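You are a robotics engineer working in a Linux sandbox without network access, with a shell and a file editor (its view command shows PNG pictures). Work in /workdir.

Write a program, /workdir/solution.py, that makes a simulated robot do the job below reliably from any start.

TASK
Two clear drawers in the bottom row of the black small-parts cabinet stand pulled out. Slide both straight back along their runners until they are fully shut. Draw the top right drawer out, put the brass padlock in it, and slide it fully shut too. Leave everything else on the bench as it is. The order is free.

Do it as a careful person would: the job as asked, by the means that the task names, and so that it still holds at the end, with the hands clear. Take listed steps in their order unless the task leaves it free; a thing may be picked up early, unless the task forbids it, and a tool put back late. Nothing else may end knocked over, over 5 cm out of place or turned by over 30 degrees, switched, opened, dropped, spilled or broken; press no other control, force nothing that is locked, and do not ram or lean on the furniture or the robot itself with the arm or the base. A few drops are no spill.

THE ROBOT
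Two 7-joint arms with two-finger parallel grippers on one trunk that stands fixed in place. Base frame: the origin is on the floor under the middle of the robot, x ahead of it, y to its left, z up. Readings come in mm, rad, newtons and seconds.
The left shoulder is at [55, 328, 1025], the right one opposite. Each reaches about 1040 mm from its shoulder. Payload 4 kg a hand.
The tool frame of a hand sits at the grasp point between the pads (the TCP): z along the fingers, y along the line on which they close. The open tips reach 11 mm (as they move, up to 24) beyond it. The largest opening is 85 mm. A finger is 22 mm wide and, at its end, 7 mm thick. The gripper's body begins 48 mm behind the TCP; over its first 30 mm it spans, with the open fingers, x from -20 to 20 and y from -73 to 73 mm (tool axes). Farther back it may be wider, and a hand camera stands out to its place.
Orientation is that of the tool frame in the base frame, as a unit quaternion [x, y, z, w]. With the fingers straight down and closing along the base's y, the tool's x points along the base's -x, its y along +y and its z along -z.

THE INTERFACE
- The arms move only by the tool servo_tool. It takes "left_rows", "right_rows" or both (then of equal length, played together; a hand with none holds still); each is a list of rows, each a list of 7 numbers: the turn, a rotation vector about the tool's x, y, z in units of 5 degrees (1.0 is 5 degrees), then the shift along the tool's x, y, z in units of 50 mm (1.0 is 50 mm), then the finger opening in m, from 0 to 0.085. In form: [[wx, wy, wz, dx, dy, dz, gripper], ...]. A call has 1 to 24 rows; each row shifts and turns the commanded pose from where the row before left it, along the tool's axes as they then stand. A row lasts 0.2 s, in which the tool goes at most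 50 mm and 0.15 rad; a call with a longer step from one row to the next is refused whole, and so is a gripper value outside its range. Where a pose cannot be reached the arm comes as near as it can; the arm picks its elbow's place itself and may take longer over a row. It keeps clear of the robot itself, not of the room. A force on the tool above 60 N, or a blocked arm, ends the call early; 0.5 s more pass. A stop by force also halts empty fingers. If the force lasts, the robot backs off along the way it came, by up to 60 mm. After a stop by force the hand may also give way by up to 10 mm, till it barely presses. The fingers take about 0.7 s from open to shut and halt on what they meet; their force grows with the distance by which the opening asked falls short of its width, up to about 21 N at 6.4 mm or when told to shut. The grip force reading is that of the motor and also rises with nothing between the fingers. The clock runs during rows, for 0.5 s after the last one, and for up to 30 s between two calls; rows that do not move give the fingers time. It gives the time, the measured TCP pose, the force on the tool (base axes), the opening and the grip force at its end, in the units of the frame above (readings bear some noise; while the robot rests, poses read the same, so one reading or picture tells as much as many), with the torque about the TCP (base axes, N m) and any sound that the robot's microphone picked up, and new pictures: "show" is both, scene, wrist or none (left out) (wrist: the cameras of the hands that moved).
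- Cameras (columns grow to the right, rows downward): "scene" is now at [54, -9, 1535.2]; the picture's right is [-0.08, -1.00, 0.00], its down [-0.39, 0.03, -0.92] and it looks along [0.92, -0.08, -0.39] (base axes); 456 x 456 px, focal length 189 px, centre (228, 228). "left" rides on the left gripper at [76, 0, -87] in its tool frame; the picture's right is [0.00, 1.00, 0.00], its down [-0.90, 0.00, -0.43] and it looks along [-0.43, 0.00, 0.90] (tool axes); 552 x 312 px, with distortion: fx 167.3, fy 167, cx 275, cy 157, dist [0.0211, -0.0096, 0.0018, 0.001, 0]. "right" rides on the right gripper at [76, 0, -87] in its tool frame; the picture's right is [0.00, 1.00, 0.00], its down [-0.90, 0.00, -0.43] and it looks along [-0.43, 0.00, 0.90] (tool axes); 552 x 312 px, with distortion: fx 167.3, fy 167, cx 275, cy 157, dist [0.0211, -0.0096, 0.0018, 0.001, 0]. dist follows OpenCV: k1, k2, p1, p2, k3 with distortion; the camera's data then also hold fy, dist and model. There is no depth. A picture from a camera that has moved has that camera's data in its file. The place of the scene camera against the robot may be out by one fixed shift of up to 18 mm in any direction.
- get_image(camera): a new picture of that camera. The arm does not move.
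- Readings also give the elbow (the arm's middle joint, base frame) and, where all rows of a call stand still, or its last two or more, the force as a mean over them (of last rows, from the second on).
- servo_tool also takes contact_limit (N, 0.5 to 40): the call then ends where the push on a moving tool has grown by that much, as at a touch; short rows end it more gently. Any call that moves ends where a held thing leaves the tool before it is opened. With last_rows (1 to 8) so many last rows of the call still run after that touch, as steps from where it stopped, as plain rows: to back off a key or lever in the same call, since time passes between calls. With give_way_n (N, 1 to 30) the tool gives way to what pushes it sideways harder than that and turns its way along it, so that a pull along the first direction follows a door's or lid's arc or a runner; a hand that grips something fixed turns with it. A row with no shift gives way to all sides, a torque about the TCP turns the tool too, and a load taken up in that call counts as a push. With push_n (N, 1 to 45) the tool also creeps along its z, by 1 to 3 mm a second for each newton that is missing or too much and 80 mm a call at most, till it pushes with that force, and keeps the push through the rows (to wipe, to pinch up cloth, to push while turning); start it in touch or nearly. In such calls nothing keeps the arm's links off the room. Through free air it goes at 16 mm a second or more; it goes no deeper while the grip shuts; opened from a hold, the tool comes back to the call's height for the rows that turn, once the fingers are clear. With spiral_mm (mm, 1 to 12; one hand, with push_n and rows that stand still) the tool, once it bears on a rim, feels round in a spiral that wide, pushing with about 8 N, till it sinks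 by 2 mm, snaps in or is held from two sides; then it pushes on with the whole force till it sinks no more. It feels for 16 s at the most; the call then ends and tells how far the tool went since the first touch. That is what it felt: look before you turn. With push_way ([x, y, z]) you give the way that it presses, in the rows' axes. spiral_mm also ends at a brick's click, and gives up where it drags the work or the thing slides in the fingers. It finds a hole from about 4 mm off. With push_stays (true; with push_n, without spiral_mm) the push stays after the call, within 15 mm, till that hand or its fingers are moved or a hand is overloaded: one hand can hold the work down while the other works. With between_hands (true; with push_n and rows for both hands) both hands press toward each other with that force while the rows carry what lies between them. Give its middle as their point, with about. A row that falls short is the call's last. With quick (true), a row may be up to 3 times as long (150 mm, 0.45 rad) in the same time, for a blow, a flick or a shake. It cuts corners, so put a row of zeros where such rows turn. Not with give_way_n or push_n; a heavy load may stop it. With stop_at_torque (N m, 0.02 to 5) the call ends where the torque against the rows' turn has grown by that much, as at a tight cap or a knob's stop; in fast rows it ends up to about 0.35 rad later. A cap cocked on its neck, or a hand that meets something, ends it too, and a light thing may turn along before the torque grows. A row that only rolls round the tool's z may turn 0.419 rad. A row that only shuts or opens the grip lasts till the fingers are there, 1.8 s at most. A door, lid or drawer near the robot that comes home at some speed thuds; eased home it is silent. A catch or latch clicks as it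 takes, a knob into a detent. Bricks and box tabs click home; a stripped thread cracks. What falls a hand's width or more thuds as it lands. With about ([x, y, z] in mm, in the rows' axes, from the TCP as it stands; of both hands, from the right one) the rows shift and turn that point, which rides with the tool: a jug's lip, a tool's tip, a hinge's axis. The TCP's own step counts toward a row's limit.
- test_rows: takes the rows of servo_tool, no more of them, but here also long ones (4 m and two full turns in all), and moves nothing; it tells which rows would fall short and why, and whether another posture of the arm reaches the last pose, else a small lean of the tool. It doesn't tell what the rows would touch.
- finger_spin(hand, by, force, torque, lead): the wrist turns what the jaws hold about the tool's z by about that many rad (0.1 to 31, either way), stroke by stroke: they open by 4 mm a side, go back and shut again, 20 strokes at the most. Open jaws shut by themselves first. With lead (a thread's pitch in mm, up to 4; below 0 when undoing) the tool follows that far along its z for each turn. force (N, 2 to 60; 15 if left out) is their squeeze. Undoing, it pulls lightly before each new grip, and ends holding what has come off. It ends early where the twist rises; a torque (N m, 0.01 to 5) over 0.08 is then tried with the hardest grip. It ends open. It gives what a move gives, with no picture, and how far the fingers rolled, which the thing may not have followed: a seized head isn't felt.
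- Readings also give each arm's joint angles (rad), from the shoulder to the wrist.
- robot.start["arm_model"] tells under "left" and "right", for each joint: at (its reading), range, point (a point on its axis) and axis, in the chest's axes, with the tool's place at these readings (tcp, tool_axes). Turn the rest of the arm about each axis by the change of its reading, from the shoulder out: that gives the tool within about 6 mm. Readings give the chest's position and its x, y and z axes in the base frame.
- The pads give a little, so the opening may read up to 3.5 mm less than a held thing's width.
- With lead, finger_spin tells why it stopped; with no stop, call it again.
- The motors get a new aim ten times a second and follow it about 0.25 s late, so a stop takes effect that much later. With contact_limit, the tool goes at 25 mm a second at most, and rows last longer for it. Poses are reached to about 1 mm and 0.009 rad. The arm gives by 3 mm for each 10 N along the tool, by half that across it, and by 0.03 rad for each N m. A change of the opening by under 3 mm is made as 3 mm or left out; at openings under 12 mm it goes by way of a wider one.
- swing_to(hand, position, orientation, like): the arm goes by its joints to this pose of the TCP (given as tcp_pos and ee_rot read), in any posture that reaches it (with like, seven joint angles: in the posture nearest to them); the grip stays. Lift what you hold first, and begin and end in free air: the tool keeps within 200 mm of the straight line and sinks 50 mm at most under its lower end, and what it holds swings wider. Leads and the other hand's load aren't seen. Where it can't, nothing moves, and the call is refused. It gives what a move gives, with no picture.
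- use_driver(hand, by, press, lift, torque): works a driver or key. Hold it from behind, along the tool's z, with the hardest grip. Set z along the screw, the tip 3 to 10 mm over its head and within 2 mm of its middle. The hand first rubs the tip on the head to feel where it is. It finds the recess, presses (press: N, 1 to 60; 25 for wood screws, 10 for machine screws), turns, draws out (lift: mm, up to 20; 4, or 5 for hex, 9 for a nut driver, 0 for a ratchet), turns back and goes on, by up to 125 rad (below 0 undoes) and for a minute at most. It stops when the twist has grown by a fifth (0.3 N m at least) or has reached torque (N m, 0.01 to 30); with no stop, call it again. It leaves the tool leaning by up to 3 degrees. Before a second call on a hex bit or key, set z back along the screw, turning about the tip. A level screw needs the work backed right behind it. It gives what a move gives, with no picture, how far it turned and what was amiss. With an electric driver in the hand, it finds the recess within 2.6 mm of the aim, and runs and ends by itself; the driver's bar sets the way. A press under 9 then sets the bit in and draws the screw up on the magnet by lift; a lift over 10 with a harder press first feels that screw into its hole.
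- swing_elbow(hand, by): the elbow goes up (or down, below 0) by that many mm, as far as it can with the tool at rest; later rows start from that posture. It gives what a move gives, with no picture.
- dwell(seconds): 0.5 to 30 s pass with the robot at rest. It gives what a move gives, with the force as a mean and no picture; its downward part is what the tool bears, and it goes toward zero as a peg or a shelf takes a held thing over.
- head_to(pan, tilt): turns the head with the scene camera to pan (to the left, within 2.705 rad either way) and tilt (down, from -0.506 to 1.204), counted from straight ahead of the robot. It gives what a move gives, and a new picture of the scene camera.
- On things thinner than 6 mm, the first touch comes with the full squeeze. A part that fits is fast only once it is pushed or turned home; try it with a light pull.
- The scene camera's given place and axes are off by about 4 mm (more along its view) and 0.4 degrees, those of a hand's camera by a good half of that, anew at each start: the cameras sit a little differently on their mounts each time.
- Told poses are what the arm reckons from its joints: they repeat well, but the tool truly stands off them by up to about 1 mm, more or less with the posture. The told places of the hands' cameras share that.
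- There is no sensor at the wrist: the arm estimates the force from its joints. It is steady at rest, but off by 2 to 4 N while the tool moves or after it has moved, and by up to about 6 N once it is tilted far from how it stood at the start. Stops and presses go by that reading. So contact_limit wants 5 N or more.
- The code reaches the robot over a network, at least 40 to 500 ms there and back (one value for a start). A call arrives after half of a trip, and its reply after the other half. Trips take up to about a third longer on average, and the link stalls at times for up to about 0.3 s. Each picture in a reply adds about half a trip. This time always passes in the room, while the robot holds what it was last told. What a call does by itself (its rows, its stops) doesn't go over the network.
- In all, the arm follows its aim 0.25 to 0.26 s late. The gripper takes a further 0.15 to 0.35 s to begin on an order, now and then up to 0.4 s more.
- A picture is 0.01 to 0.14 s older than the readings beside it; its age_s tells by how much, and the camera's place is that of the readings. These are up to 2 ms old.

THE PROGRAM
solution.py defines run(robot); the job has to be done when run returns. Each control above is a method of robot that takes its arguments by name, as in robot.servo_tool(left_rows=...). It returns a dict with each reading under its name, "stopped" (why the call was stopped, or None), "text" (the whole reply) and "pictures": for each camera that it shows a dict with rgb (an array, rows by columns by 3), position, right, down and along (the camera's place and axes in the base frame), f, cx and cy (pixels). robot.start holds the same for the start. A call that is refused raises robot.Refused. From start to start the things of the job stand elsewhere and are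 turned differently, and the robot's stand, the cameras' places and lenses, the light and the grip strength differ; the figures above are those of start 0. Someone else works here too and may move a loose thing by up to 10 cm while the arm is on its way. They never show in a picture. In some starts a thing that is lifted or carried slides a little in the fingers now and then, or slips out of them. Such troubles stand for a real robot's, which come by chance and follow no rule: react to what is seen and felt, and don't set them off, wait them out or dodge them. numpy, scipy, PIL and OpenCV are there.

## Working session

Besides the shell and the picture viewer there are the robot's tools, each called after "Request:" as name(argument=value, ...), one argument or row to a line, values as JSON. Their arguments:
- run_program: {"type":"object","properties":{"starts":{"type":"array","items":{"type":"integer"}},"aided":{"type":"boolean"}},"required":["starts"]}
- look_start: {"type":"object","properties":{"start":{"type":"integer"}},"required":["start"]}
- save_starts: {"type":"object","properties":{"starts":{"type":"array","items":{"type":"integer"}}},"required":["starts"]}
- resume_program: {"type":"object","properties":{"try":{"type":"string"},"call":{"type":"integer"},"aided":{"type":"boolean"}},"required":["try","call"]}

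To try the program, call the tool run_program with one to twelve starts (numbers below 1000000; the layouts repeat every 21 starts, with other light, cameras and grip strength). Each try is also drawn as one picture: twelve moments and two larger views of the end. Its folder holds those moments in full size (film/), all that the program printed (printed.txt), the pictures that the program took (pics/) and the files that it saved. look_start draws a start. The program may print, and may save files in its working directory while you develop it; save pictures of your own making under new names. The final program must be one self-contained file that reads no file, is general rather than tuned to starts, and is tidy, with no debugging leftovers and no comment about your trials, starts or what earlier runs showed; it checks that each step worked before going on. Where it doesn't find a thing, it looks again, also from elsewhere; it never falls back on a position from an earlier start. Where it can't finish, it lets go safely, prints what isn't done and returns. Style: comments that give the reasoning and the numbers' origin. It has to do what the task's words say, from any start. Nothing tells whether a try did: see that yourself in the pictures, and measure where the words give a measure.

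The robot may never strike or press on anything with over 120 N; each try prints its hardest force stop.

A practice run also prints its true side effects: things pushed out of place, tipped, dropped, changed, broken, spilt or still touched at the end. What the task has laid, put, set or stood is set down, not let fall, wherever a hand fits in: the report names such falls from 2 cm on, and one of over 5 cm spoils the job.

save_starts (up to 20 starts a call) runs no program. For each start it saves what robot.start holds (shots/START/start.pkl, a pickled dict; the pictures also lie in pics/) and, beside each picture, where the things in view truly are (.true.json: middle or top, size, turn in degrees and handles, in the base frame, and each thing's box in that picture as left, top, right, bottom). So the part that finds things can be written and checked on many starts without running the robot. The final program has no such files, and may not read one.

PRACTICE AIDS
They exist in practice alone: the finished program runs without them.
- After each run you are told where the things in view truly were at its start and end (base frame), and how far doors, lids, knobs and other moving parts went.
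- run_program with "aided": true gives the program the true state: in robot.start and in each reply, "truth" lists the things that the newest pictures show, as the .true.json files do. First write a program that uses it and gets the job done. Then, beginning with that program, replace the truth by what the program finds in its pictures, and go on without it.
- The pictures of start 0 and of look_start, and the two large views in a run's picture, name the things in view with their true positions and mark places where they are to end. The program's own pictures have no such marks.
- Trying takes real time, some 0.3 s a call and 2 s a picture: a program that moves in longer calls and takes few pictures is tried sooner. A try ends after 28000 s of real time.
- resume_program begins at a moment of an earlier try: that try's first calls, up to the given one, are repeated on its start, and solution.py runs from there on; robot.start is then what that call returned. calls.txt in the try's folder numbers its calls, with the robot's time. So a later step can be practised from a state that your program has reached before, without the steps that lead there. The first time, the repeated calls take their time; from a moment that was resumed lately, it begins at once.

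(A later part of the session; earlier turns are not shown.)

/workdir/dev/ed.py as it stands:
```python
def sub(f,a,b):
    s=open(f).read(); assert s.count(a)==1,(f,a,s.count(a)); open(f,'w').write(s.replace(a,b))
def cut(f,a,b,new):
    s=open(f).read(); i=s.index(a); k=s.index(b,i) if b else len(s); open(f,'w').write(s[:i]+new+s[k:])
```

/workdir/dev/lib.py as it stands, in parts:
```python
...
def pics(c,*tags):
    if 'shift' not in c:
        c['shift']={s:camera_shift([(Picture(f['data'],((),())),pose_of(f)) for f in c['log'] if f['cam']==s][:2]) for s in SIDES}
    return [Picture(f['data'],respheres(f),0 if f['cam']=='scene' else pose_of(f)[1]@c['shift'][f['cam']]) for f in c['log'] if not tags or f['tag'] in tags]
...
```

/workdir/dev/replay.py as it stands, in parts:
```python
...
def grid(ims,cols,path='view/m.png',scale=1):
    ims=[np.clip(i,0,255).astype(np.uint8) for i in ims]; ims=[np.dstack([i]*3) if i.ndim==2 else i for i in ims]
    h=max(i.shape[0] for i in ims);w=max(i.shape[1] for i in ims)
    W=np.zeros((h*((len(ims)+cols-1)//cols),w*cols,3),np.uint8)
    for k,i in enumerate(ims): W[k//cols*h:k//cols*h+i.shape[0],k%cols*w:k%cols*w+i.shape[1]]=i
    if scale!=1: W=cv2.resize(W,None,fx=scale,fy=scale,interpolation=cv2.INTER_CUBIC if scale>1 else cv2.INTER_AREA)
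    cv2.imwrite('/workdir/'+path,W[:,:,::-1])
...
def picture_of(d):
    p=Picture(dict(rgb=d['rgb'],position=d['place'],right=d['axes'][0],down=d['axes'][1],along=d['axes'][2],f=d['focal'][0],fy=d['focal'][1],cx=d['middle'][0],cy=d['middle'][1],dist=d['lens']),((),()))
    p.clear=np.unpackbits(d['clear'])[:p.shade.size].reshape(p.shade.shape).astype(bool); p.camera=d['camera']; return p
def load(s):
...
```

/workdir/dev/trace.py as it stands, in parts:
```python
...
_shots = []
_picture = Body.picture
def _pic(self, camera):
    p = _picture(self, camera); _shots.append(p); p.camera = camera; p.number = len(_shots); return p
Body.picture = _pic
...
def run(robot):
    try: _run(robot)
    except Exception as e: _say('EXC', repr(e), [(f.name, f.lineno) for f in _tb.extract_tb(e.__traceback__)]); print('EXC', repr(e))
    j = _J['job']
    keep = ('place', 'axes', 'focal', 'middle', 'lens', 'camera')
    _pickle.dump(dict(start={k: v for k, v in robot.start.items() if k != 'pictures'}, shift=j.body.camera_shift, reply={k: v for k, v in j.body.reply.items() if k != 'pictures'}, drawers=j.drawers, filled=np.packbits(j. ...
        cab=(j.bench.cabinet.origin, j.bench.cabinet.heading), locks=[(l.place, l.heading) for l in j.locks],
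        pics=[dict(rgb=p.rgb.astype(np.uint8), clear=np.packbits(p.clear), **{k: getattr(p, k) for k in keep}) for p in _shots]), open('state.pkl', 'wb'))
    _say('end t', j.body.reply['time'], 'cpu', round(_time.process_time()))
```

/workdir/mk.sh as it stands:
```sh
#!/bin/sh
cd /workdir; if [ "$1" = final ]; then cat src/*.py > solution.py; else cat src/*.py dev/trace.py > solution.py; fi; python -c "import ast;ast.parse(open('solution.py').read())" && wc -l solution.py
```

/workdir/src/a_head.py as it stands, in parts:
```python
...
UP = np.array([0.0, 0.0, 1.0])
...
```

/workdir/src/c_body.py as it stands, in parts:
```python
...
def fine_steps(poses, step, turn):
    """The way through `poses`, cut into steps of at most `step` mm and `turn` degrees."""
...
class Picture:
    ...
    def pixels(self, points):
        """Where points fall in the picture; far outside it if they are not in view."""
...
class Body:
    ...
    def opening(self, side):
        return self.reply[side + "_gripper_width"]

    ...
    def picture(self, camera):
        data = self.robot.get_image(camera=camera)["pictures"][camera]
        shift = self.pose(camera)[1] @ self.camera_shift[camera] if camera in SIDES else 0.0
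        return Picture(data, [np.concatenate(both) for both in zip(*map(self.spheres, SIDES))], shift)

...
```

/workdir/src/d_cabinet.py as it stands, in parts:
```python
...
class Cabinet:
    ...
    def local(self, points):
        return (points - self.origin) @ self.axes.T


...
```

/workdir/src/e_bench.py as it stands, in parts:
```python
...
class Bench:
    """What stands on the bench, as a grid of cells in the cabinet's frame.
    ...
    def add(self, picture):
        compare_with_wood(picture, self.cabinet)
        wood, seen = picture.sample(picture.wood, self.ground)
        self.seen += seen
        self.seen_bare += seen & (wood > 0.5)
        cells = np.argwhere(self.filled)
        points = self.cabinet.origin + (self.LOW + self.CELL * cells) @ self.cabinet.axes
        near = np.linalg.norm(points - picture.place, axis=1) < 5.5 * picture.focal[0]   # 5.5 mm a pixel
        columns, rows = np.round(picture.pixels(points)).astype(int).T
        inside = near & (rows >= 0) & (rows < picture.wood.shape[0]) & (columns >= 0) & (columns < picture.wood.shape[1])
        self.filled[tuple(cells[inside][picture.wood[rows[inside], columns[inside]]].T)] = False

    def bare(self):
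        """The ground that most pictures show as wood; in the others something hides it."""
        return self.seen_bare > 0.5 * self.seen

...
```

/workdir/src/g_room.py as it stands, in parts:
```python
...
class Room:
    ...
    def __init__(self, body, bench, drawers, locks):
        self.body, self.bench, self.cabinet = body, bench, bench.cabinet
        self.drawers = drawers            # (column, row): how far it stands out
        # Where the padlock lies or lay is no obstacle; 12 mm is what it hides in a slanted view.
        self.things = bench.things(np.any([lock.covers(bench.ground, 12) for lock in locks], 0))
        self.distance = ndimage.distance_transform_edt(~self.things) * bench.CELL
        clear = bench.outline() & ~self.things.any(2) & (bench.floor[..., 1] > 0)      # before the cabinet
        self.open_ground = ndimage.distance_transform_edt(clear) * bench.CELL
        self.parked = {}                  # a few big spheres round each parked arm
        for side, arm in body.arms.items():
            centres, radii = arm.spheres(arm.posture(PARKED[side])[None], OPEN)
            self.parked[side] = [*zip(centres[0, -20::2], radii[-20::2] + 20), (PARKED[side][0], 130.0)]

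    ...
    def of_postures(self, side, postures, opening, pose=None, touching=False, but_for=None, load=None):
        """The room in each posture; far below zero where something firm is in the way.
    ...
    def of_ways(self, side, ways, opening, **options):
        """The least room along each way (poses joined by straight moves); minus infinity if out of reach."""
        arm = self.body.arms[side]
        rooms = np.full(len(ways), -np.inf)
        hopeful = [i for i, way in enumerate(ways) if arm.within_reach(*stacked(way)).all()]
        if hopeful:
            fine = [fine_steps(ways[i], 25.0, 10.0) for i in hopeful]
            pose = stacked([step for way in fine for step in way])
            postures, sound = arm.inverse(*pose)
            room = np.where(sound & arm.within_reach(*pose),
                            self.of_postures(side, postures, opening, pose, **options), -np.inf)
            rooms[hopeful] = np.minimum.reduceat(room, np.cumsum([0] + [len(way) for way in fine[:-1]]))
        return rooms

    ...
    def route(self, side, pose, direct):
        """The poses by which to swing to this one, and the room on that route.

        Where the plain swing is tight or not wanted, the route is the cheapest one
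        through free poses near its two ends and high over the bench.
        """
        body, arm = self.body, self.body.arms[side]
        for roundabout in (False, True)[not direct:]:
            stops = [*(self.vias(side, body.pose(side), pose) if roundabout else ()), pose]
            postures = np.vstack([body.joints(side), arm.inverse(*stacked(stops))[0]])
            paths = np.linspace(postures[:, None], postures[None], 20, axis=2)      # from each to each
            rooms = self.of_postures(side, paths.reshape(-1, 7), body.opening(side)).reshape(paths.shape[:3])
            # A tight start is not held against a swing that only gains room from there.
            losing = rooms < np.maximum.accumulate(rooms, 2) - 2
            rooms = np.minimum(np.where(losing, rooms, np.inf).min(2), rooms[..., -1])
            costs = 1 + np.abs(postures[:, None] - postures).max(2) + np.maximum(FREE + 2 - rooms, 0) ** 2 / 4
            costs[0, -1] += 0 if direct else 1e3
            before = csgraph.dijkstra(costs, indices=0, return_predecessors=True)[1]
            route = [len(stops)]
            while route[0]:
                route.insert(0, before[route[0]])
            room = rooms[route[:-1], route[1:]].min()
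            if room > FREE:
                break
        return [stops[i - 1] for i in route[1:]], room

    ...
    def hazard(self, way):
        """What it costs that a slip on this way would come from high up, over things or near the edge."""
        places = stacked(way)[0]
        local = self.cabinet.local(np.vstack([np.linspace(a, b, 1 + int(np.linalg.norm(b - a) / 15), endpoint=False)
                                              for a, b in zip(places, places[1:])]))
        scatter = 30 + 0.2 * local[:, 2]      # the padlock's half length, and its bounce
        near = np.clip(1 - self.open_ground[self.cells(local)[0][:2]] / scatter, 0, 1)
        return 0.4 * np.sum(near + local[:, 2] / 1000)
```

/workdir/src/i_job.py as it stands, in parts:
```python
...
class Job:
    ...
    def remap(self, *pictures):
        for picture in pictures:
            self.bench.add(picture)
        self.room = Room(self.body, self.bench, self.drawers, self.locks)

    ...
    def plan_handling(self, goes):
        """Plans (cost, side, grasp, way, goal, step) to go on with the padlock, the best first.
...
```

View /workdir/view/m.png

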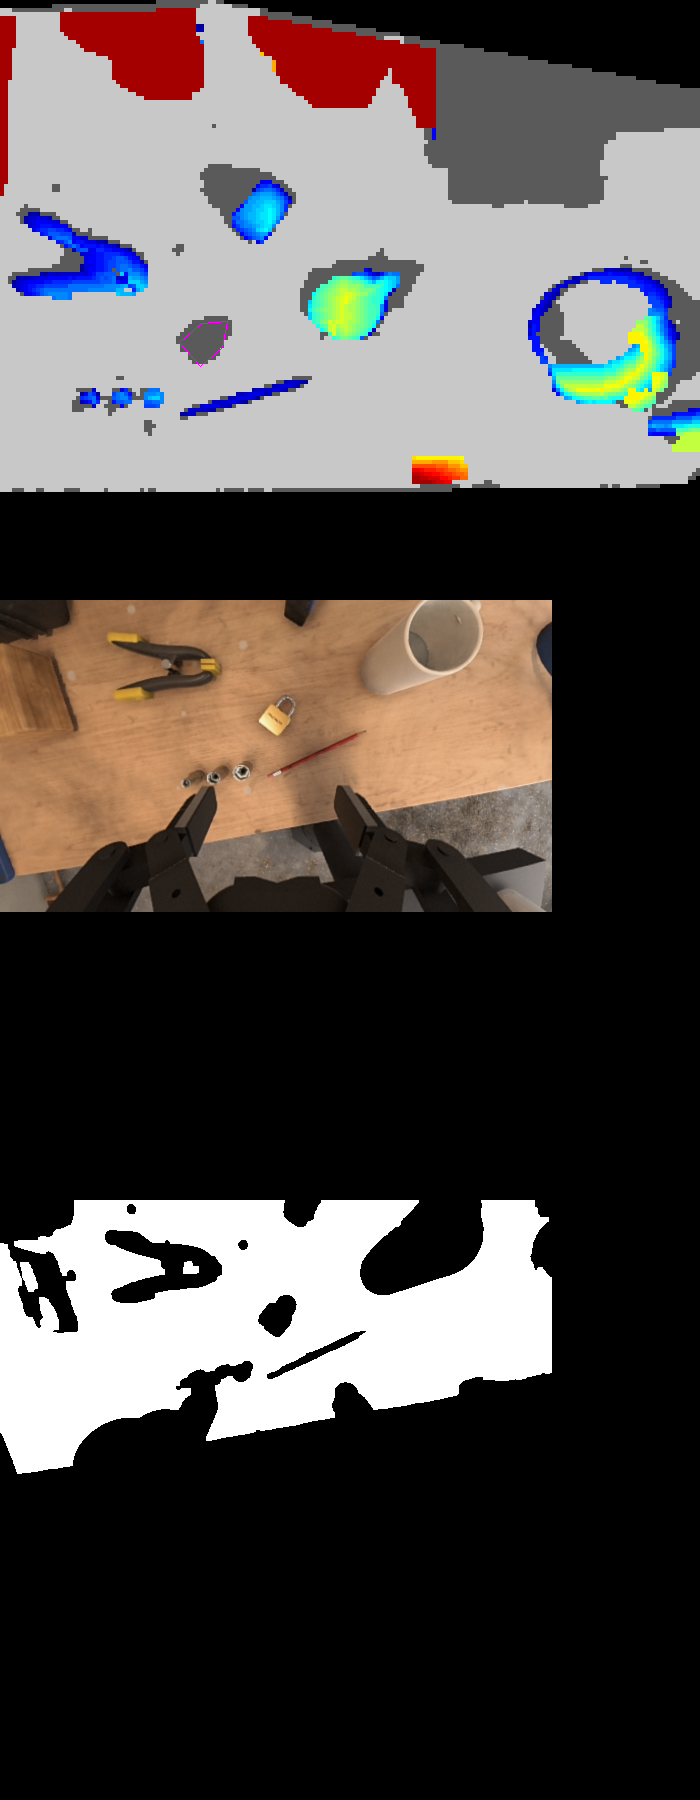

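```bash
cd /workdir/src && cat > /tmp/e3.py <<'EOF'
exec(open('/workdir/dev/ed.py').read())
cut('e_bench.py','        cells = np.argwhere(self.filled)\n','    def bare(self):','''        for layer in range(self.SHAPE[2]):
            points = self.ground + UP * self.CELL * layer
            near = np.linalg.norm(points - picture.place, axis=2) < 5.5 * picture.focal[0]      # 5.5 mm a pixel
            wood = cv2.remap(picture.wood.astype(np.uint8), picture.pixels(points), None, cv2.INTER_NEAREST)
            self.filled[..., layer] &= ~(near & (wood > 0))

''')
sub('g_room.py','''            rooms = self.of_postures(side, paths.reshape(-1, 7), body.opening(side)).reshape(paths.shape[:3])
''','''            rooms = np.array([self.of_postures(side, np.vstack(row), body.opening(side)) for row in paths])
            rooms = rooms.reshape(paths.shape[:3])
''')
sub('g_room.py','''        if hopeful:
            fine = [fine_steps(ways[i], 25.0, 10.0) for i in hopeful]
''','''        for batch in (hopeful[first:first + 500] for first in range(0, len(hopeful), 500)):      # spares memory
            fine = [fine_steps(ways[i], 25.0, 10.0) for i in batch]
''')
sub('g_room.py','rooms[hopeful] = np.minimum.reduceat','rooms[batch] = np.minimum.reduceat')
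sub('g_room.py','return 0.4 * np.sum(near + local[:, 2] / 1000)','return np.sum(near + local[:, 2] / 2500)')
sub('g_room.py','ndimage.distance_transform_edt(~self.things) * bench.CELL','ndimage.distance_transform_edt(~self.things).astype(np.float32) * bench.CELL')
sub('../dev/trace.py','''    p = _picture(self, camera); _shots.append(p); p.camera = camera; p.number = len(_shots); return p''',
'''    p = _picture(self, camera); p.camera = camera
    _shots.append(dict(rgb=p.rgb.astype(np.uint8), clear=np.packbits(p.clear), **{k: getattr(p, k) for k in ('place', 'axes', 'focal', 'middle', 'lens', 'camera')})); return p''')
sub('../dev/trace.py','''pics=[dict(rgb=p.rgb.astype(np.uint8), clear=np.packbits(p.clear), **{k: getattr(p, k) for k in keep}) for p in _shots]''','pics=_shots')
sub('../dev/trace.py',"'cpu', round(_time.process_time()))","'cpu', round(_time.process_time()), 'MB', __import__('resource').getrusage(0).ru_maxrss // 1000)")
EOF
python /tmp/e3.py; cd ..; cat > /tmp/m.py <<'EOF'
exec(open('/workdir/dev/replay.py').read())
import resource
def M(t): print(t,resource.getrusage(0).ru_maxrss/1e3)
M('import')
j=load(104); M('load'); P=[picture_of(d) for d in j.S['pics'][2:10]]
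M('pics')
b=Bench(j.bench.cabinet); t=time.time()
for p in P:
    if p.camera!='scene': b.add(p)
M('add'); print(time.time()-t)
j.bench=b; j.locks=j.locks[:1]; j.drawers.update({(3,3):125}); j.remap(); M('remap'); t=time.time()
for p in j.plan_handling(0): print(p[0],p[1],p[2].turn,p[2].pitch,[b.cabinet.local(q[0]) for q in p[3]],j.room.hazard(p[3]))
M('plan'); print(time.time()-t)
EOF
python /tmp/m.py
```

```text
import 94.58
load 200.396
pics 200.396
add 248.392
2.256751775741577
remap 349.156
25.31636373756428 left 0 75 [array([-509.9,  280.8,   51.7]), array([-519.1,  288.9,   86.7]), array([-371.3,  373.3,   86.7]), array([-210.2,  318.3,   86.7]), array([-202.3,  308.9,   51.7])] 6.601707475039062
plan 349.156
4.648112773895264
```

```bash
cd /workdir && ./mk.sh
```

```text
1547 solution.py
```

Request:
run_program(
  starts=[109,113,114,115,116,117,118,119,120,124],
)

```text
start 109: the program ran to its end; ended at 291 s after 88 calls; force stops 0; side effects: none; picture: runs/020_start109/film.png
truly, at the start (base frame, mm): bottom left fixings cabinet drawer middle [830.0, -30.0, 909.0], slid to 100.0 (shut 0.0, open 125.0); bottom second fixings cabinet drawer middle [761.0, -99.0, 909.0], slid to 100.0 (shut 0.0, open 125.0); top right fixings cabinet drawer middle [695.0, -306.0, 1128.0], slid to 0.0 (shut 0.0, open 125.0); top right fixings cabinet drawer inside top [696.0, -308.0, 1111.0], turned -135.0 degrees; second right fixings cabinet drawer middle [695.0, -306.0, 1055.0], slid to 0.0 (shut 0.0, open 125.0); third right fixings cabinet drawer middle [695.0, -306.0, 982.0], slid to 0.0 (shut 0.0, open 125.0); safety goggles middle [559.0, 36.0, 917.0], turned -115.0 degrees; bottom right fixings cabinet drawer middle [695.0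, -306.0, 909.0], slid to 0.0 (shut 0.0, open 125.0); top third fixings cabinet drawer middle [763.0, -238.0, 1128.0], slid to 0.0 (shut 0.0, open 125.0); torch middle [388.0, 8.0, 902.0], turned -130.0 degrees; second third fixings cabinet drawer middle [763.0, -238.0, 1055.0], slid to 0.0 (shut 0.0, open 125.0); mug middle [710.0, 225.0, 927.0], turned -105.0 degrees; third third fixings cabinet drawer middle [763.0, -238.0, 982.0], slid to 0.0 (shut 0.0, open 125.0); pencil middle [723.0, 408.0, 884.0], turned -120.0 degrees
truly, at the end (base frame, mm): bottom left fixings cabinet drawer middle [900.0, -101.0, 909.0], slid to -0.0 (shut 0.0, open 125.0); bottom second fixings cabinet drawer middle [832.0, -169.0, 909.0], slid to -0.0 (shut 0.0, open 125.0); top right fixings cabinet drawer middle [695.0, -306.0, 1128.0], slid to -0.0 (shut 0.0, open 125.0); padlock middle [683.0, -295.0, 1118.0], turned -134.0 degrees; top right fixings cabinet drawer inside top [696.0, -308.0, 1111.0], turned -135.0 degrees
truly, parts that move: bottom left fixings cabinet drawer slides from 0 (shut) to 125 (open) mm: 100 at the start, -0 to 100 on the way, -0 at the end; bottom second fixings cabinet drawer slides from 0 (shut) to 125 (open) mm: 100 at the start, -0 to 100 on the way, -0 at the end; top right fixings cabinet drawer slides from 0 (shut) to 125 (open) mm: 0 at the start, 0 to 124.8 on the way, -0 at the end; second right fixings cabinet drawer slides from 0 (shut) to 125 (open) mm: 0 at the start, 0 to 0 on the way, 0 at the end; third right fixings cabinet drawer slides from 0 (shut) to 125 (open) mm: 0 at the start, 0 to 0 on the way, 0 at the end; bottom right fixings cabinet drawer slides from 0 (shut) to 125 (open) mm: 0 at the start, 0 to 0 on the way,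 0 at the end; top third fixings cabinet drawer slides from 0 (shut) to 125 (open) mm: 0 at the start, 0 to 0 on the way, 0 at the end; second third fixings cabinet drawer slides from 0 (shut) to 125 (open) mm: 0 at the start, 0 to 0 on the way, 0 at the end

start 113: the program ran to its end; ended at 412 s after 144 calls; force stops 0; side effects: none; picture: runs/020_start113/film.png
truly, at the start (base frame, mm): bottom left fixings cabinet drawer middle [900.0, -30.0, 909.0], slid to 100.0 (shut 0.0, open 125.0); bottom second fixings cabinet drawer middle [832.0, -99.0, 909.0], slid to 100.0 (shut 0.0, open 125.0); top right fixings cabinet drawer middle [765.0, -306.0, 1128.0], slid to 0.0 (shut 0.0, open 125.0); padlock middle [868.0, 296.0, 887.0], turned 25.0 degrees; second right fixings cabinet drawer middle [765.0, -306.0, 1055.0], slid to 0.0 (shut 0.0, open 125.0); torch middle [458.0, 8.0, 902.0], turned -130.0 degrees; third right fixings cabinet drawer middle [765.0, -306.0, 982.0], slid to 0.0 (shut 0.0, open 125.0); safety goggles middle [629.0, 36.0, 917.0], turned -115.0 degrees
truly, at the end (base frame, mm): bottom left fixings cabinet drawer middle [971.0, -101.0, 909.0], slid to -0.0 (shut 0.0, open 125.0); bottom second fixings cabinet drawer middle [903.0, -169.0, 909.0], slid to -0.0 (shut 0.0, open 125.0); top right fixings cabinet drawer middle [765.0, -306.0, 1128.0], slid to -0.0 (shut 0.0, open 125.0); padlock middle [770.0, -309.0, 1118.0], turned -135.0 degrees; top right fixings cabinet drawer inside top [767.0, -308.0, 1111.0], turned -135.0 degrees
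truly, parts that move: bottom left fixings cabinet drawer slides from 0 (shut) to 125 (open) mm: 100 at the start, -0 to 100 on the way, -0 at the end; bottom second fixings cabinet drawer slides from 0 (shut) to 125 (open) mm: 100 at the start, -0 to 100 on the way, -0 at the end; top right fixings cabinet drawer slides from 0 (shut) to 125 (open) mm: 0 at the start, 0 to 124.8 on the way, -0 at the end; second right fixings cabinet drawer slides from 0 (shut) to 125 (open) mm: 0 at the start, 0 to 0 on the way, 0 at the end; third right fixings cabinet drawer slides from 0 (shut) to 125 (open) mm: 0 at the start, 0 to 0 on the way, 0 at the end; second third fixings cabinet drawer slides from 0 (shut) to 125 (open) mm: 0 at the start, 0 to 0 on the way, 0 at the end; top third fixings cabinet drawer slides from 0 (shut) to 125 (open) mm: 0 at the start, 0 to 0 on the way, 0 at the end; third third fixings cabinet drawer slides from 0 (shut) to 125 (open) mm: 0 at the start, 0 to 0 on the way, 0 at the end

start 114: the program ran to its end; ended at 242 s after 82 calls; force stops 0; side effects: none; picture: runs/020_start114/film.png
truly, at the start (base frame, mm): bottom left fixings cabinet drawer middle [830.0, -101.0, 909.0], slid to 100.0 (shut 0.0, open 125.0); bottom second fixings cabinet drawer middle [761.0, -169.0, 909.0], slid to 100.0 (shut 0.0, open 125.0); top right fixings cabinet drawer middle [695.0, -377.0, 1128.0], slid to 0.0 (shut 0.0, open 125.0); padlock middle [947.0, 306.0, 887.0], turned 115.0 degrees; top right fixings cabinet drawer inside top [696.0, -378.0, 1111.0], turned -135.0 degrees; second right fixings cabinet drawer middle [695.0, -377.0, 1055.0], slid to 0.0 (shut 0.0, open 125.0); torch middle [388.0, -62.0, 902.0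], turned -130.0 degrees; third right fixings cabinet drawer middle [695.0, -377.0, 982.0], slid to 0.0 (shut 0.0, open 125.0); top third fixings cabinet drawer middle [763.0, -309.0, 1128.0], slid to 0.0 (shut 0.0, open 125.0); bottom right fixings cabinet drawer middle [695.0, -377.0, 909.0], slid to 0.0 (shut 0.0, open 125.0); second third fixings cabinet drawer middle [763.0, -309.0, 1055.0], slid to 0.0 (shut 0.0, open 125.0); safety goggles middle [559.0, -34.0, 917.0], turned -115.0 degrees; third third fixings cabinet drawer middle [763.0, -309.0, 982.0], slid to 0.0 (shut 0.0, open 125.0); folding rule middle [801.0, -278.0, 1197.0], turned -137.0 degrees; bottom third fixings cabinet drawer middle [763.0, -309.0, 909.0], slid to 0.0 (shut 0.0, open 125.0)
truly, at the end (base frame, mm): bottom left fixings cabinet drawer middle [900.0, -171.0, 909.0], slid to -0.0 (shut 0.0, open 125.0); bottom second fixings cabinet drawer middle [832.0, -240.0, 909.0], slid to -0.0 (shut 0.0, open 125.0); top right fixings cabinet drawer middle [695.0, -377.0, 1128.0], slid to -0.0 (shut 0.0, open 125.0); padlock middle [670.0, -348.0, 1118.0], turned 25.0 degrees; top right fixings cabinet drawer inside top [696.0, -378.0, 1111.0], turned -135.0 degrees
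truly, parts that move: bottom left fixings cabinet drawer slides from 0 (shut) to 125 (open) mm: 100 at the start, -0 to 100 on the way, -0 at the end; bottom second fixings cabinet drawer slides from 0 (shut) to 125 (open) mm: 100 at the start, -0 to 100 on the way, -0 at the end; top right fixings cabinet drawer slides from 0 (shut) to 125 (open) mm: 0 at the start, 0 to 124.8 on the way, -0 at the end; second right fixings cabinet drawer slides from 0 (shut) to 125 (open) mm: 0 at the start, 0 to 0 on the way, 0 at the end; third right fixings cabinet drawer slides from 0 (shut) to 125 (open) mm: 0 at the start, 0 to 0 on the way, 0 at the end; top third fixings cabinet drawer slides from 0 (shut) to 125 (open) mm: 0 at the start, 0 to 0 on the way, 0 at the end; bottom right fixings cabinet drawer slides from 0 (shut) to 125 (open) mm: 0 at the start, 0 to 0 on the way, 0 at the end; second third fixings cabinet drawer slides from 0 (shut) to 125 (open) mm: 0 at the start, 0 to 0 on the way, 0 at the end

start 115: the program ran to its end; ended at 386 s after 119 calls; force stops 0; side effects: none; picture: runs/020_start115/film.png
truly, at the start (base frame, mm): bottom left fixings cabinet drawer middle [971.0, -101.0, 909.0], slid to 100.0 (shut 0.0, open 125.0); bottom second fixings cabinet drawer middle [903.0, -169.0, 909.0], slid to 100.0 (shut 0.0, open 125.0); top right fixings cabinet drawer middle [836.0, -377.0, 1128.0], slid to 0.0 (shut 0.0, open 125.0); padlock middle [944.0, 279.0, 887.0], turned 178.0 degrees; torch middle [529.0, -62.0, 902.0], turned -130.0 degrees
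truly, at the end (base frame, mm): bottom left fixings cabinet drawer middle [1042.0, -171.0, 909.0], slid to -0.0 (shut 0.0, open 125.0); bottom second fixings cabinet drawer middle [973.0, -240.0, 909.0], slid to -0.0 (shut 0.0, open 125.0); top right fixings cabinet drawer middle [836.0, -377.0, 1128.0], slid to -0.0 (shut 0.0, open 125.0); padlock middle [813.0, -356.0, 1118.0], turned 45.0 degrees; top right fixings cabinet drawer inside top [837.0, -378.0, 1111.0], turned -135.0 degrees
truly, parts that move: bottom left fixings cabinet drawer slides from 0 (shut) to 125 (open) mm: 100 at the start, -0 to 100 on the way, -0 at the end; bottom second fixings cabinet drawer slides from 0 (shut) to 125 (open) mm: 100 at the start, -0 to 100 on the way, -0 at the end; top right fixings cabinet drawer slides from 0 (shut) to 125 (open) mm: 0 at the start, 0 to 124.8 on the way, -0 at the end; second third fixings cabinet drawer slides from 0 (shut) to 125 (open) mm: 0 at the start, 0 to 0 on the way, 0 at the end; top third fixings cabinet drawer slides from 0 (shut) to 125 (open) mm: 0 at the start, 0 to 0 on the way, 0 at the end; second right fixings cabinet drawer slides from 0 (shut) to 125 (open) mm: 0 at the start, 0 to 0 on the way, 0 at the end; third third fixings cabinet drawer slides from 0 (shut) to 125 (open) mm: 0 at the start, 0 to 0 on the way, 0 at the end; third right fixings cabinet drawer slides from 0 (shut) to 125 (open) mm: 0 at the start, 0 to 0 on the way, 0 at the end

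start 116: the program ran to its end; ended at 297 s after 94 calls; force stops 0; side effects: none; picture: runs/020_start116/film.png
truly, at the start (base frame, mm): bottom left fixings cabinet drawer middle [900.0, -30.0, 909.0], slid to 100.0 (shut 0.0, open 125.0); bottom second fixings cabinet drawer middle [832.0, -99.0, 909.0], slid to 100.0 (shut 0.0, open 125.0); top right fixings cabinet drawer middle [765.0, -306.0, 1128.0], slid to 0.0 (shut 0.0, open 125.0); padlock middle [897.0, 373.0, 887.0], turned -107.0 degrees; top right fixings cabinet drawer inside top [767.0, -308.0, 1111.0], turned -135.0 degrees; second right fixings cabinet drawer middle [765.0, -306.0, 1055.0], slid to 0.0 (shut 0.0, open 125.0); torch middle [458.0, 8.0, 902.0], turned -130.0 degrees; third right fixings cabinet drawer middle [765.0, -306.0, 982.0], slid to 0.0 (shut 0.0, open 125.0); safety goggles middle [629.0, 36.0, 917.0], turned -115.0 degrees
truly, at the end (base frame, mm): bottom left fixings cabinet drawer middle [971.0, -101.0, 909.0], slid to -0.0 (shut 0.0, open 125.0); bottom second fixings cabinet drawer middle [903.0, -169.0, 909.0], slid to -0.0 (shut 0.0, open 125.0); top right fixings cabinet drawer middle [765.0, -306.0, 1128.0], slid to -0.0 (shut 0.0, open 125.0); padlock middle [758.0, -304.0, 1118.0], turned -135.0 degrees; top right fixings cabinet drawer inside top [767.0, -308.0, 1111.0], turned -135.0 degrees
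truly, parts that move: bottom left fixings cabinet drawer slides from 0 (shut) to 125 (open) mm: 100 at the start, -0 to 100 on the way, -0 at the end; bottom second fixings cabinet drawer slides from 0 (shut) to 125 (open) mm: 100 at the start, -0 to 100 on the way, -0 at the end; top right fixings cabinet drawer slides from 0 (shut) to 125 (open) mm: 0 at the start, 0 to 124.8 on the way, -0 at the end; second right fixings cabinet drawer slides from 0 (shut) to 125 (open) mm: 0 at the start, 0 to 0 on the way, 0 at the end; third right fixings cabinet drawer slides from 0 (shut) to 125 (open) mm: 0 at the start, 0 to 0 on the way, 0 at the end; second third fixings cabinet drawer slides from 0 (shut) to 125 (open) mm: 0 at the start, 0 to 0 on the way, 0 at the end; top third fixings cabinet drawer slides from 0 (shut) to 125 (open) mm: 0 at the start, 0 to 0 on the way, 0 at the end; third third fixings cabinet drawer slides from 0 (shut) to 125 (open) mm: 0 at the start, 0 to 0 on the way, 0 at the end

start 117: the program ran to its end; ended at 230 s after 81 calls; force stops 0; side effects: none; picture: runs/020_start117/film.png
truly, at the start (base frame, mm): bottom left fixings cabinet drawer middle [658.0, 516.0, 909.0], slid to 100.0 (shut 0.0, open 125.0); bottom second fixings cabinet drawer middle [658.0, 419.0, 909.0], slid to 100.0 (shut 0.0, open 125.0); top right fixings cabinet drawer middle [758.0, 225.0, 1128.0], slid to 0.0 (shut 0.0, open 125.0); padlock middle [451.0, 920.0, 887.0], turned 114.0 degrees; pencil middle [348.0, 804.0, 884.0], turned -75.0 degrees; mug middle [468.0, 664.0, 927.0], turned -60.0 degrees; seventeen millimetre socket middle [348.0, 930.0, 902.0], turned 60.0 degrees; safety goggles middle [419.0, 371.0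, 917.0], turned -70.0 degrees; thirteen millimetre socket middle [348.0, 970.0, 902.0], turned 30.0 degrees
truly, at the end (base frame, mm): bottom left fixings cabinet drawer middle [758.0, 516.0, 909.0], slid to -0.0 (shut 0.0, open 125.0); bottom second fixings cabinet drawer middle [758.0, 419.0, 909.0], slid to -0.0 (shut 0.0, open 125.0); top right fixings cabinet drawer middle [758.0, 225.0, 1128.0], slid to -0.0 (shut 0.0, open 125.0); padlock middle [733.0, 225.0, 1118.0], turned 86.0 degrees; top right fixings cabinet drawer inside top [760.0, 225.0, 1111.0], turned -90.0 degrees
truly, parts that move: bottom left fixings cabinet drawer slides from 0 (shut) to 125 (open) mm: 100 at the start, -0 to 100 on the way, -0 at the end; bottom second fixings cabinet drawer slides from 0 (shut) to 125 (open) mm: 100 at the start, -0 to 100 on the way, -0 at the end; top right fixings cabinet drawer slides from 0 (shut) to 125 (open) mm: 0 at the start, 0 to 124.8 on the way, -0 at the end; top third fixings cabinet drawer slides from 0 (shut) to 125 (open) mm: 0 at the start, 0 to 0 on the way, 0 at the end; top second fixings cabinet drawer slides from 0 (shut) to 125 (open) mm: 0 at the start, 0 to 0 on the way, 0 at the end; second third fixings cabinet drawer slides from 0 (shut) to 125 (open) mm: 0 at the start, 0 to 0 on the way, 0 at the end; second second fixings cabinet drawer slides from 0 (shut) to 125 (open) mm: 0 at the start, 0 to 0 on the way, 0 at the end; third third fixings cabinet drawer slides from 0 (shut) to 125 (open) mm: 0 at the start, 0 to 0 on the way, 0 at the end

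start 118: the program ran to its end; ended at 317 s after 129 calls; force stops 0; side effects: none; picture: runs/020_start118/film.png
truly, at the start (base frame, mm): bottom left fixings cabinet drawer middle [658.0, 516.0, 909.0], slid to 100.0 (shut 0.0, open 125.0); bottom second fixings cabinet drawer middle [658.0, 419.0, 909.0], slid to 100.0 (shut 0.0, open 125.0); top right fixings cabinet drawer middle [758.0, 225.0, 1128.0], slid to 0.0 (shut 0.0, open 125.0); padlock middle [591.0, 833.0, 887.0], turned -179.0 degrees; top right fixings cabinet drawer inside top [760.0, 225.0, 1111.0], turned -90.0 degrees; pencil middle [292.0, 750.0, 884.0], turned -75.0 degrees; mug middle [412.0, 610.0, 927.0], turned -60.0 degrees; seventeen millimetre socket middle [348.0, 930.0, 902.0], turned 60.0 degrees; tape measure middle [522.0, 730.0, 913.0], turned -40.0 degrees; safety goggles middle [419.0, 371.0, 917.0], turned -70.0 degrees; thirteen millimetre socket middle [348.0, 970.0, 902.0], turned 30.0 degrees
truly, at the end (base frame, mm): bottom left fixings cabinet drawer middle [758.0, 516.0, 909.0], slid to -0.0 (shut 0.0, open 125.0); bottom second fixings cabinet drawer middle [758.0, 419.0, 909.0], slid to -0.0 (shut 0.0, open 125.0); top right fixings cabinet drawer middle [758.0, 225.0, 1128.0], slid to -0.0 (shut 0.0, open 125.0); padlock middle [735.0, 229.0, 1118.0], turned 92.0 degrees; top right fixings cabinet drawer inside top [760.0, 225.0, 1111.0], turned -90.0 degrees
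truly, parts that move: bottom left fixings cabinet drawer slides from 0 (shut) to 125 (open) mm: 100 at the start, -0 to 100 on the way, -0 at the end; bottom second fixings cabinet drawer slides from 0 (shut) to 125 (open) mm: 100 at the start, -0 to 100 on the way, -0 at the end; top right fixings cabinet drawer slides from 0 (shut) to 125 (open) mm: 0 at the start, 0 to 124.8 on the way, -0 at the end; top third fixings cabinet drawer slides from 0 (shut) to 125 (open) mm: 0 at the start, 0 to 0 on the way, 0 at the end; top second fixings cabinet drawer slides from 0 (shut) to 125 (open) mm: 0 at the start, 0 to 0 on the way, 0 at the end; second third fixings cabinet drawer slides from 0 (shut) to 125 (open) mm: 0 at the start, 0 to 0 on the way, 0 at the end; second second fixings cabinet drawer slides from 0 (shut) to 125 (open) mm: 0 at the start, 0 to 0 on the way, 0 at the end; third third fixings cabinet drawer slides from 0 (shut) to 125 (open) mm: 0 at the start, 0 to 0 on the way, 0 at the end

start 119: the program ran to its end; ended at 447 s after 139 calls; force stops 0; side effects: torch was pushed out of place; picture: runs/020_start119/film.png
truly, at the start (base frame, mm): bottom left fixings cabinet drawer middle [900.0, -171.0, 909.0], slid to 100.0 (shut 0.0, open 125.0); bottom second fixings cabinet drawer middle [832.0, -240.0, 909.0], slid to 100.0 (shut 0.0, open 125.0); top right fixings cabinet drawer middle [765.0, -448.0, 1128.0], slid to 0.0 (shut 0.0, open 125.0); padlock middle [957.0, 192.0, 887.0], turned 92.0 degrees; torch middle [458.0, -133.0, 902.0], turned -130.0 degrees; safety goggles middle [629.0, -105.0, 917.0], turned -115.0 degrees; second right fixings cabinet drawer middle [765.0, -448.0, 1055.0], slid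 to 0.0 (shut 0.0, open 125.0); third right fixings cabinet drawer middle [765.0, -448.0, 982.0], slid to 0.0 (shut 0.0, open 125.0)
truly, at the end (base frame, mm): bottom left fixings cabinet drawer middle [971.0, -242.0, 909.0], slid to -0.0 (shut 0.0, open 125.0); bottom second fixings cabinet drawer middle [903.0, -311.0, 909.0], slid to -0.0 (shut 0.0, open 125.0); top right fixings cabinet drawer middle [765.0, -448.0, 1128.0], slid to -0.0 (shut 0.0, open 125.0); padlock middle [766.0, -447.0, 1118.0], turned 43.0 degrees
truly, parts that move: bottom left fixings cabinet drawer slides from 0 (shut) to 125 (open) mm: 100 at the start, -0 to 100 on the way, -0 at the end; bottom second fixings cabinet drawer slides from 0 (shut) to 125 (open) mm: 100 at the start, -0 to 100 on the way, -0 at the end; top right fixings cabinet drawer slides from 0 (shut) to 125 (open) mm: 0 at the start, 0 to 124.8 on the way, -0 at the end; second right fixings cabinet drawer slides from 0 (shut) to 125 (open) mm: 0 at the start, 0 to 0 on the way, 0 at the end; third right fixings cabinet drawer slides from 0 (shut) to 125 (open) mm: 0 at the start, 0 to 0 on the way, 0 at the end; second third fixings cabinet drawer slides from 0 (shut) to 125 (open) mm: 0 at the start, 0 to 0 on the way, 0 at the end; top third fixings cabinet drawer slides from 0 (shut) to 125 (open) mm: 0 at the start, 0 to 0 on the way, 0 at the end; third third fixings cabinet drawer slides from 0 (shut) to 125 (open) mm: 0 at the start, 0 to 0 on the way, 0 at the end

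start 120: the program ran to its end; ended at 444 s after 144 calls; force stops 0; side effects: none; picture: runs/020_start120/film.png
truly, at the start (base frame, mm): bottom left fixings cabinet drawer middle [900.0, -101.0, 909.0], slid to 100.0 (shut 0.0, open 125.0); bottom second fixings cabinet drawer middle [832.0, -169.0, 909.0], slid to 100.0 (shut 0.0, open 125.0); top right fixings cabinet drawer middle [765.0, -377.0, 1128.0], slid to 0.0 (shut 0.0, open 125.0); padlock middle [1025.0, 311.0, 887.0], turned -157.0 degrees; top right fixings cabinet drawer inside top [767.0, -378.0, 1111.0], turned -135.0 degrees; torch middle [458.0, -62.0, 902.0], turned -130.0 degrees; second right fixings cabinet drawer middle [765.0, -377.0, 1055.0], slid to 0.0 (shut 0.0, open 125.0); third right fixings cabinet drawer middle [765.0, -377.0, 982.0], slid to 0.0 (shut 0.0, open 125.0); safety goggles middle [629.0, -34.0, 917.0], turned -115.0 degrees
truly, at the end (base frame, mm): bottom left fixings cabinet drawer middle [971.0, -171.0, 909.0], slid to -0.0 (shut 0.0, open 125.0); bottom second fixings cabinet drawer middle [903.0, -240.0, 909.0], slid to -0.0 (shut 0.0, open 125.0); top right fixings cabinet drawer middle [765.0, -377.0, 1128.0], slid to -0.0 (shut 0.0, open 125.0); padlock middle [774.0, -385.0, 1118.0], turned -135.0 degrees; top right fixings cabinet drawer inside top [767.0, -378.0, 1111.0], turned -135.0 degrees
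truly, parts that move: bottom left fixings cabinet drawer slides from 0 (shut) to 125 (open) mm: 100 at the start, -0 to 100 on the way, -0 at the end; bottom second fixings cabinet drawer slides from 0 (shut) to 125 (open) mm: 100 at the start, -0 to 100 on the way, -0 at the end; top right fixings cabinet drawer slides from 0 (shut) to 125 (open) mm: 0 at the start, 0 to 124.8 on the way, -0 at the end; second right fixings cabinet drawer slides from 0 (shut) to 125 (open) mm: 0 at the start, 0 to 0 on the way, 0 at the end; third right fixings cabinet drawer slides from 0 (shut) to 125 (open) mm: 0 at the start, 0 to 0 on the way, 0 at the end; second third fixings cabinet drawer slides from 0 (shut) to 125 (open) mm: 0 at the start, 0 to 0 on the way, 0 at the end; top third fixings cabinet drawer slides from 0 (shut) to 125 (open) mm: 0 at the start, 0 to 0 on the way, 0 at the end; third third fixings cabinet drawer slides from 0 (shut) to 125 (open) mm: 0 at the start, 0 to 0 on the way, 0 at the end

start 124: the program ran to its end; ended at 486 s after 164 calls; force stops 0; side effects: none; picture: runs/020_start124/film.png
truly, at the start (base frame, mm): bottom left fixings cabinet drawer middle [900.0, -30.0, 909.0], slid to 100.0 (shut 0.0, open 125.0); bottom second fixings cabinet drawer middle [832.0, -99.0, 909.0], slid to 100.0 (shut 0.0, open 125.0); top right fixings cabinet drawer middle [765.0, -306.0, 1128.0], slid to 0.0 (shut 0.0, open 125.0); padlock middle [971.0, 322.0, 887.0], turned 143.0 degrees; top right fixings cabinet drawer inside top [767.0, -308.0, 1111.0], turned -135.0 degrees; second right fixings cabinet drawer middle [765.0, -306.0, 1055.0], slid to 0.0 (shut 0.0, open 125.0); torch middle [458.0, 8.0, 902.0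], turned -130.0 degrees; third right fixings cabinet drawer middle [765.0, -306.0, 982.0], slid to 0.0 (shut 0.0, open 125.0); safety goggles middle [629.0, 36.0, 917.0], turned -115.0 degrees
truly, at the end (base frame, mm): bottom left fixings cabinet drawer middle [971.0, -101.0, 909.0], slid to -0.0 (shut 0.0, open 125.0); bottom second fixings cabinet drawer middle [903.0, -169.0, 909.0], slid to -0.0 (shut 0.0, open 125.0); top right fixings cabinet drawer middle [765.0, -306.0, 1128.0], slid to -0.0 (shut 0.0, open 125.0); padlock middle [743.0, -284.0, 1118.0], turned 45.0 degrees; top right fixings cabinet drawer inside top [767.0, -308.0, 1111.0], turned -135.0 degrees
truly, parts that move: bottom left fixings cabinet drawer slides from 0 (shut) to 125 (open) mm: 100 at the start, -0 to 100 on the way, -0 at the end; bottom second fixings cabinet drawer slides from 0 (shut) to 125 (open) mm: 100 at the start, -0 to 100 on the way, -0 at the end; top right fixings cabinet drawer slides from 0 (shut) to 125 (open) mm: 0 at the start, 0 to 124.8 on the way, -0 at the end; second right fixings cabinet drawer slides from 0 (shut) to 125 (open) mm: 0 at the start, 0 to 0 on the way, 0 at the end; third right fixings cabinet drawer slides from 0 (shut) to 125 (open) mm: 0 at the start, 0 to 0 on the way, 0 at the end; second third fixings cabinet drawer slides from 0 (shut) to 125 (open) mm: 0 at the start, 0 to 0 on the way, 0 at the end; top third fixings cabinet drawer slides from 0 (shut) to 125 (open) mm: 0 at the start, 0 to 0 on the way, 0 at the end; third third fixings cabinet drawer slides from 0 (shut) to 125 (open) mm: 0 at the start, 0 to 0 on the way, 0 at the end
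```

```bash
cd /workdir; python dev/brief.py 020 | cut -c1-760; tail -qn1 runs/020*/trace.txt
```

```text
020_start109 cab(z881.6,-44.8,0.88) SS see(-432,161,-49:0.63) see(-432,160,-46:0.93) pull !around(59>59) !plan(96i;22s) pick l(0,p30,o62) gl0.94 drawer !rooms(-10,5,hz16) SHORT:. swing l False tip[145.1  63.1 349.9]h0p48 w50.4 F[ 0.4  1.2 -0.5]   t=247.1 WANTED [-219.4  727.7  518.4]h70 IN shut[3,3] <c>
020_start113 cab(z877.3,-44.6,0.88) SS see(-349,266,117:0.62) see(-348,266,115:0.97) pull !around(10>10) !plan(35a;5s) pick l(190,p37,o56) gl0.90 rest([-125 335 ],100) !rooms(9,22,hz4) see(-125,336,100:0.95) !plan(9i;0s) pick l(180,p95,o62) gl0.96 MISS see(-162,248,100:0.86) !plan(40a;12s) pick l(-90,p65,o84) gl0.95 rest([-160 335 ],60) !rooms(18,24,hz0) see(-161,336,60:0.94) !plan(14i;1s) pick l(0,p85,o62) gl0.80 drawer !rooms(22,33,hz8) IN shut[3,3] <c>
020_start114 cab(z878.2,-45.0,0.87) SS see(-530,226,-155:0.76) see(-530,226,-155:0.95) pull !plan(22i;13s) pick l(180,p30,o62) gl0.90 drawer !rooms(17,27,hz14) IN shut[3,3] <c>
020_start115 cab(z879.,-44.7,0.88) SS see(-403,319,-93:0.63) see(-403,321,-92:0.76) pull !plan(51a;11s) pick l(80,p55,o85) gl0.93 MISS see(-451,260,-96:0.92) !plan(45a;6s) pick l(90,p37,o84) gl0.86 rest([155 160 ],240) !rooms(28,19,hz13) see(155,159,-122:0.85) !plan(10i;0s) pick r(180,p30,o62) gl0.93 drawer !rooms(25,19,hz7) IN shut[3,3] <c>
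020_start116 cab(z879.6,-44.7,0.87) SS see(-425,321,-17:0.67) see(-425,322,-17:0.87) pull !plan(33a;19s) pick l(0,p55,o62) gl0.93 MISS see(-471,346,-14:0.76) !plan(35i;14s) pick l(0,p37,o62) gl0.91 drawer !rooms(20,37,hz23) IN shut[3,3] <c>
020_start117 cab(z878.8,0.2,0.87) shut[1,0] <c> shut[0,0] ! route l 3 room 33 from [-40.   74.2 118.8]h-15p42 to [-145.5  183.2  103.6]h0p35 <c> see(-556,220,-154:0.67) see(-555,220,-156:0.99) pull !plan(18i;3s) pick l(180,p55,o62) gl0.97 drawer !rooms(25,19,hz12) IN shut[3,3] <c>
020_start118 cab(z878.6,-0.0,0.85) SS see(-476,94,-88:0.66) see(-474,94,-89:0.92) pull !plan(14i;2s) pick l(180,p55,o62) gl0.93 drawer !rooms(27,31,hz9) SLIP[  9.5  82.6 249.2] <thud> see(17,189,-8:0.54) !plan(9i;0s) pick l(0,p95,o62) gl0.65 drawer !rooms(38,33,hz6) SLIP[ 10.6  82.4 128.7] see(11,97,-180:0.80) !plan(9i;1s) pick l(180,p45,o62) gl0.76 MISS see(43,157,178:0.88) !plan(6i;0s) pick l(180,p95,o62) gl0.90 drawer !rooms(17,19,hz5) IN shut[3,3] <c>
020_start119 cab(z879.5,-45.0,0.87) SS see(-456,234,-177:0.81) see(-455,233,-178:0.87) pull !around(36>36) !plan(93a;12s) pick l(170,p45,o67) gl0.92 rest([-195 265 ],160) !rooms(-1,-1,hz2) see(-197,263,159:0.92) !plan(16i;1s) pick r(180,p30,o62) gl0.88 drawer !rooms(25,14,hz12) SLIP[145.7 211.1 244.9] <thud> see(124,312,-22:0.78) !around(9>4) !plan(31i;17s) pick r(0,p75,o62) gl0.82 drawer !rooms(3,15,hz7) IN shut[3,3] <c>
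020_start120 cab(z880.9,-44.7,0.88) SS see(-528,238,-68:0.73) see(-528,239,-68:0.88) pull !around(45>38) !plan(74a;16s) pick l(52,p37,o70) gl0.86 rest([-195 335 ],340) !rooms(-inf,14,hz2) SLIP[-463.2  329.3   37.8] see(-475,299,-70:0.84) !plan(41a;16s) pick l(90,p45,o84) gl0.91 rest([-160 370 ],240) !rooms(32,18,hz4) see(-160,370,-121:0.95) !plan(14i;2s) pick l(180,p95,o62) gl0.84 MISS see(-100,369,-118:0.90) !plan(24i;4s) pick l(0,p75,o62) gl0.91 drawer !rooms(28,23,hz17) IN shut[3,3] <c>
020_start124 cab(z879.2,-44.6,0.89) SS see(-457,224,-128:0.74) see(-457,224,-129:0.94) pull !around(25>16) !plan(49a;8s) pick l(100,p37,o85) gl0.94 rest([-125 370 ],240) !rooms(8,24,hz6) see(-124,370,-123:0.94) !plan(12i;1s) pick l(180,p85,o62) gl0.92 MISS see(-168,285,-114:0.93) !around(9>9) !plan(27i;1s) pick r(180,p55,o62) gl0.94 drawer !rooms(15,11,hz14) SLIP[-158.1  281.    31.9] SLIP[-155.3  279.7   37. ] see(-161,283,-116:0.95) !plan(22i;1s) pick l(180,p65,o62) gl0.95 drawer !rooms(-inf,18,hz6) SLIP[-22.3  81.2  59. ] see(-3,102,128:0.70) !plan(12i;0s) pick r(180,p45,o62) gl0.86 drawer !rooms(22,16,hz7) IN shut[3,3] <c>
end t 290.5 cpu 66 MB 319
end t 412.2 cpu 94 MB 325
end t 241.6 cpu 51 MB 314
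end t 385.4 cpu 73 MB 318
end t 296.7 cpu 81 MB 316
end t 230.3 cpu 41 MB 322
end t 317.3 cpu 76 MB 324
end t 446.9 cpu 111 MB 329
end t 444.1 cpu 109 MB 323
end t 486.3 cpu 106 MB 330
```

```bash
cd /workdir && grep -n -A22 "lay_in_drawer right" runs/020_start119/trace.txt | head -24 | cut -c1-330; cat > /tmp/m.py <<'EOF'
exec(open('/workdir/dev/replay.py').read())
j=load(119); P=j.pics()
print(len(P),[p.camera for p in P])
grid([p.rgb for p in P[-7:-1]],2)
EOF
python /tmp/m.py
```

```text
55: lay_in_drawer right G(turn180,p30,o62) [[-186.1  287.6   47.8]h25p30,[-183.2  293.9   67.8]h25p30,[-48.8 121.2  71.4]h12p48,[145.5 222.1  75. ]h0p65,[145.5 222.1 369.5]h0p65,[145.5  72.1 369.5]h0p65] [[145.5  72.1 369.5]h0p65,[145.5  72.1 273.4]h0p65,[145.5  72.1 265.4]h0p65] t=283.8
56-  !rooms(25,14,hz12)
57-  . play r False tip[145.7 211.1 244.9]h0p65 w17.9 F[-0.1 -0.7 -1.2] (right hand): the held thing left the tool;  ['heard: thud'] t=293.5
58- -> lay_in_drawer False
59- . grip r 85.10 tip[198.9 248.9 161.9]h54p72 w85.1 F[-0.2 -1.2  0. ]   t=300.9
60- * find_padlocks [[L([124.2 311.5],-22),0.78],[L([ 54.5 285.5],98),0.34],[L([-44. 323.],132),0.29],[L([ 17.8 327.9],176),0.21],[L([146.8 418.5],-32),0.10]]
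61- !around(9>4)
62- !plan(31i;17s)
63- . grip r 62.40 tip[462.8 131.3 511.2]h20p30 w62.4 F[ 0.6 -1.6 -0.9]   t=366.5
64- pick right G(turn0,p75,o62) t=379.0
65-  * glance [L([122.9 312.6],-24),0.82]
66-  . play r True tip[117.8 302.3  14.5]h21p75 w62.4 F[ 0.2  0.5 -0.5]   t=383.7
67-  . play r False tip[118.4 302.5   3.4]h21p75 w62.4 F[-0.1 -1.4  1. ] right hand): the force on the tool changed b  t=385.7
68-  . play r False tip[118.  302.8   3.3]h21p75 w62.4 F[0.4 0.  0.9] right hand): the force on the tool changed b  t=387.0
69-  . grip r 40.00 tip[118.1 301.1   5.2]h21p75 w40.0 F[-0.4 -1.1 -1.9]   t=389.4
70- -> pick True
71: lay_in_drawer right G(turn0,p75,o62) [[125.1 313.8  51.7]h23p75,[127.8 320.3  71.7]h23p75,[136.7 271.2  73.4]h11p70,[145.5 222.1  75. ]h0p65,[145.5 222.1 369.5]h0p65,[145.5  72.1 369.5]h0p65] [[145.5  72.1 369.5]h0p65,[145.5  72.1 273.4]h0p65,[145.5  72.1 265.4]h0p65] t=389.4
72-  !rooms(3,15,hz7)
73-  . play r True tip[145.6  63.5 277.9]h-0p65 w40.0 F[ 1.4 -2.  -2.9]   t=401.8
74-  . play r False tip[145.3  62.4 254.6]h-0p65 w40.0 F[0.6 0.4 0.4] (right hand): the force on the tool changed   t=404.6
75-  . play r False tip[145.5  62.4 254.4]h-0p65 w40.0 F[0.8 0.1 0.6] right hand): the force on the tool changed b  t=406.0
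76-  . grip r 50.40 tip[144.9  63.4 256.9]h-0p65 w50.4 F[1.4 0.5 1.6]   t=407.3
77- -> lay_in_drawer True
78- padlock_in_drawer t=411.1
20 ['left', 'right', 'left', 'right', 'scene', 'right', 'right', 'left', 'left', 'left', 'left', 'left', 'left', 'left', 'right', 'right', 'right', 'left', 'right', 'right']
```

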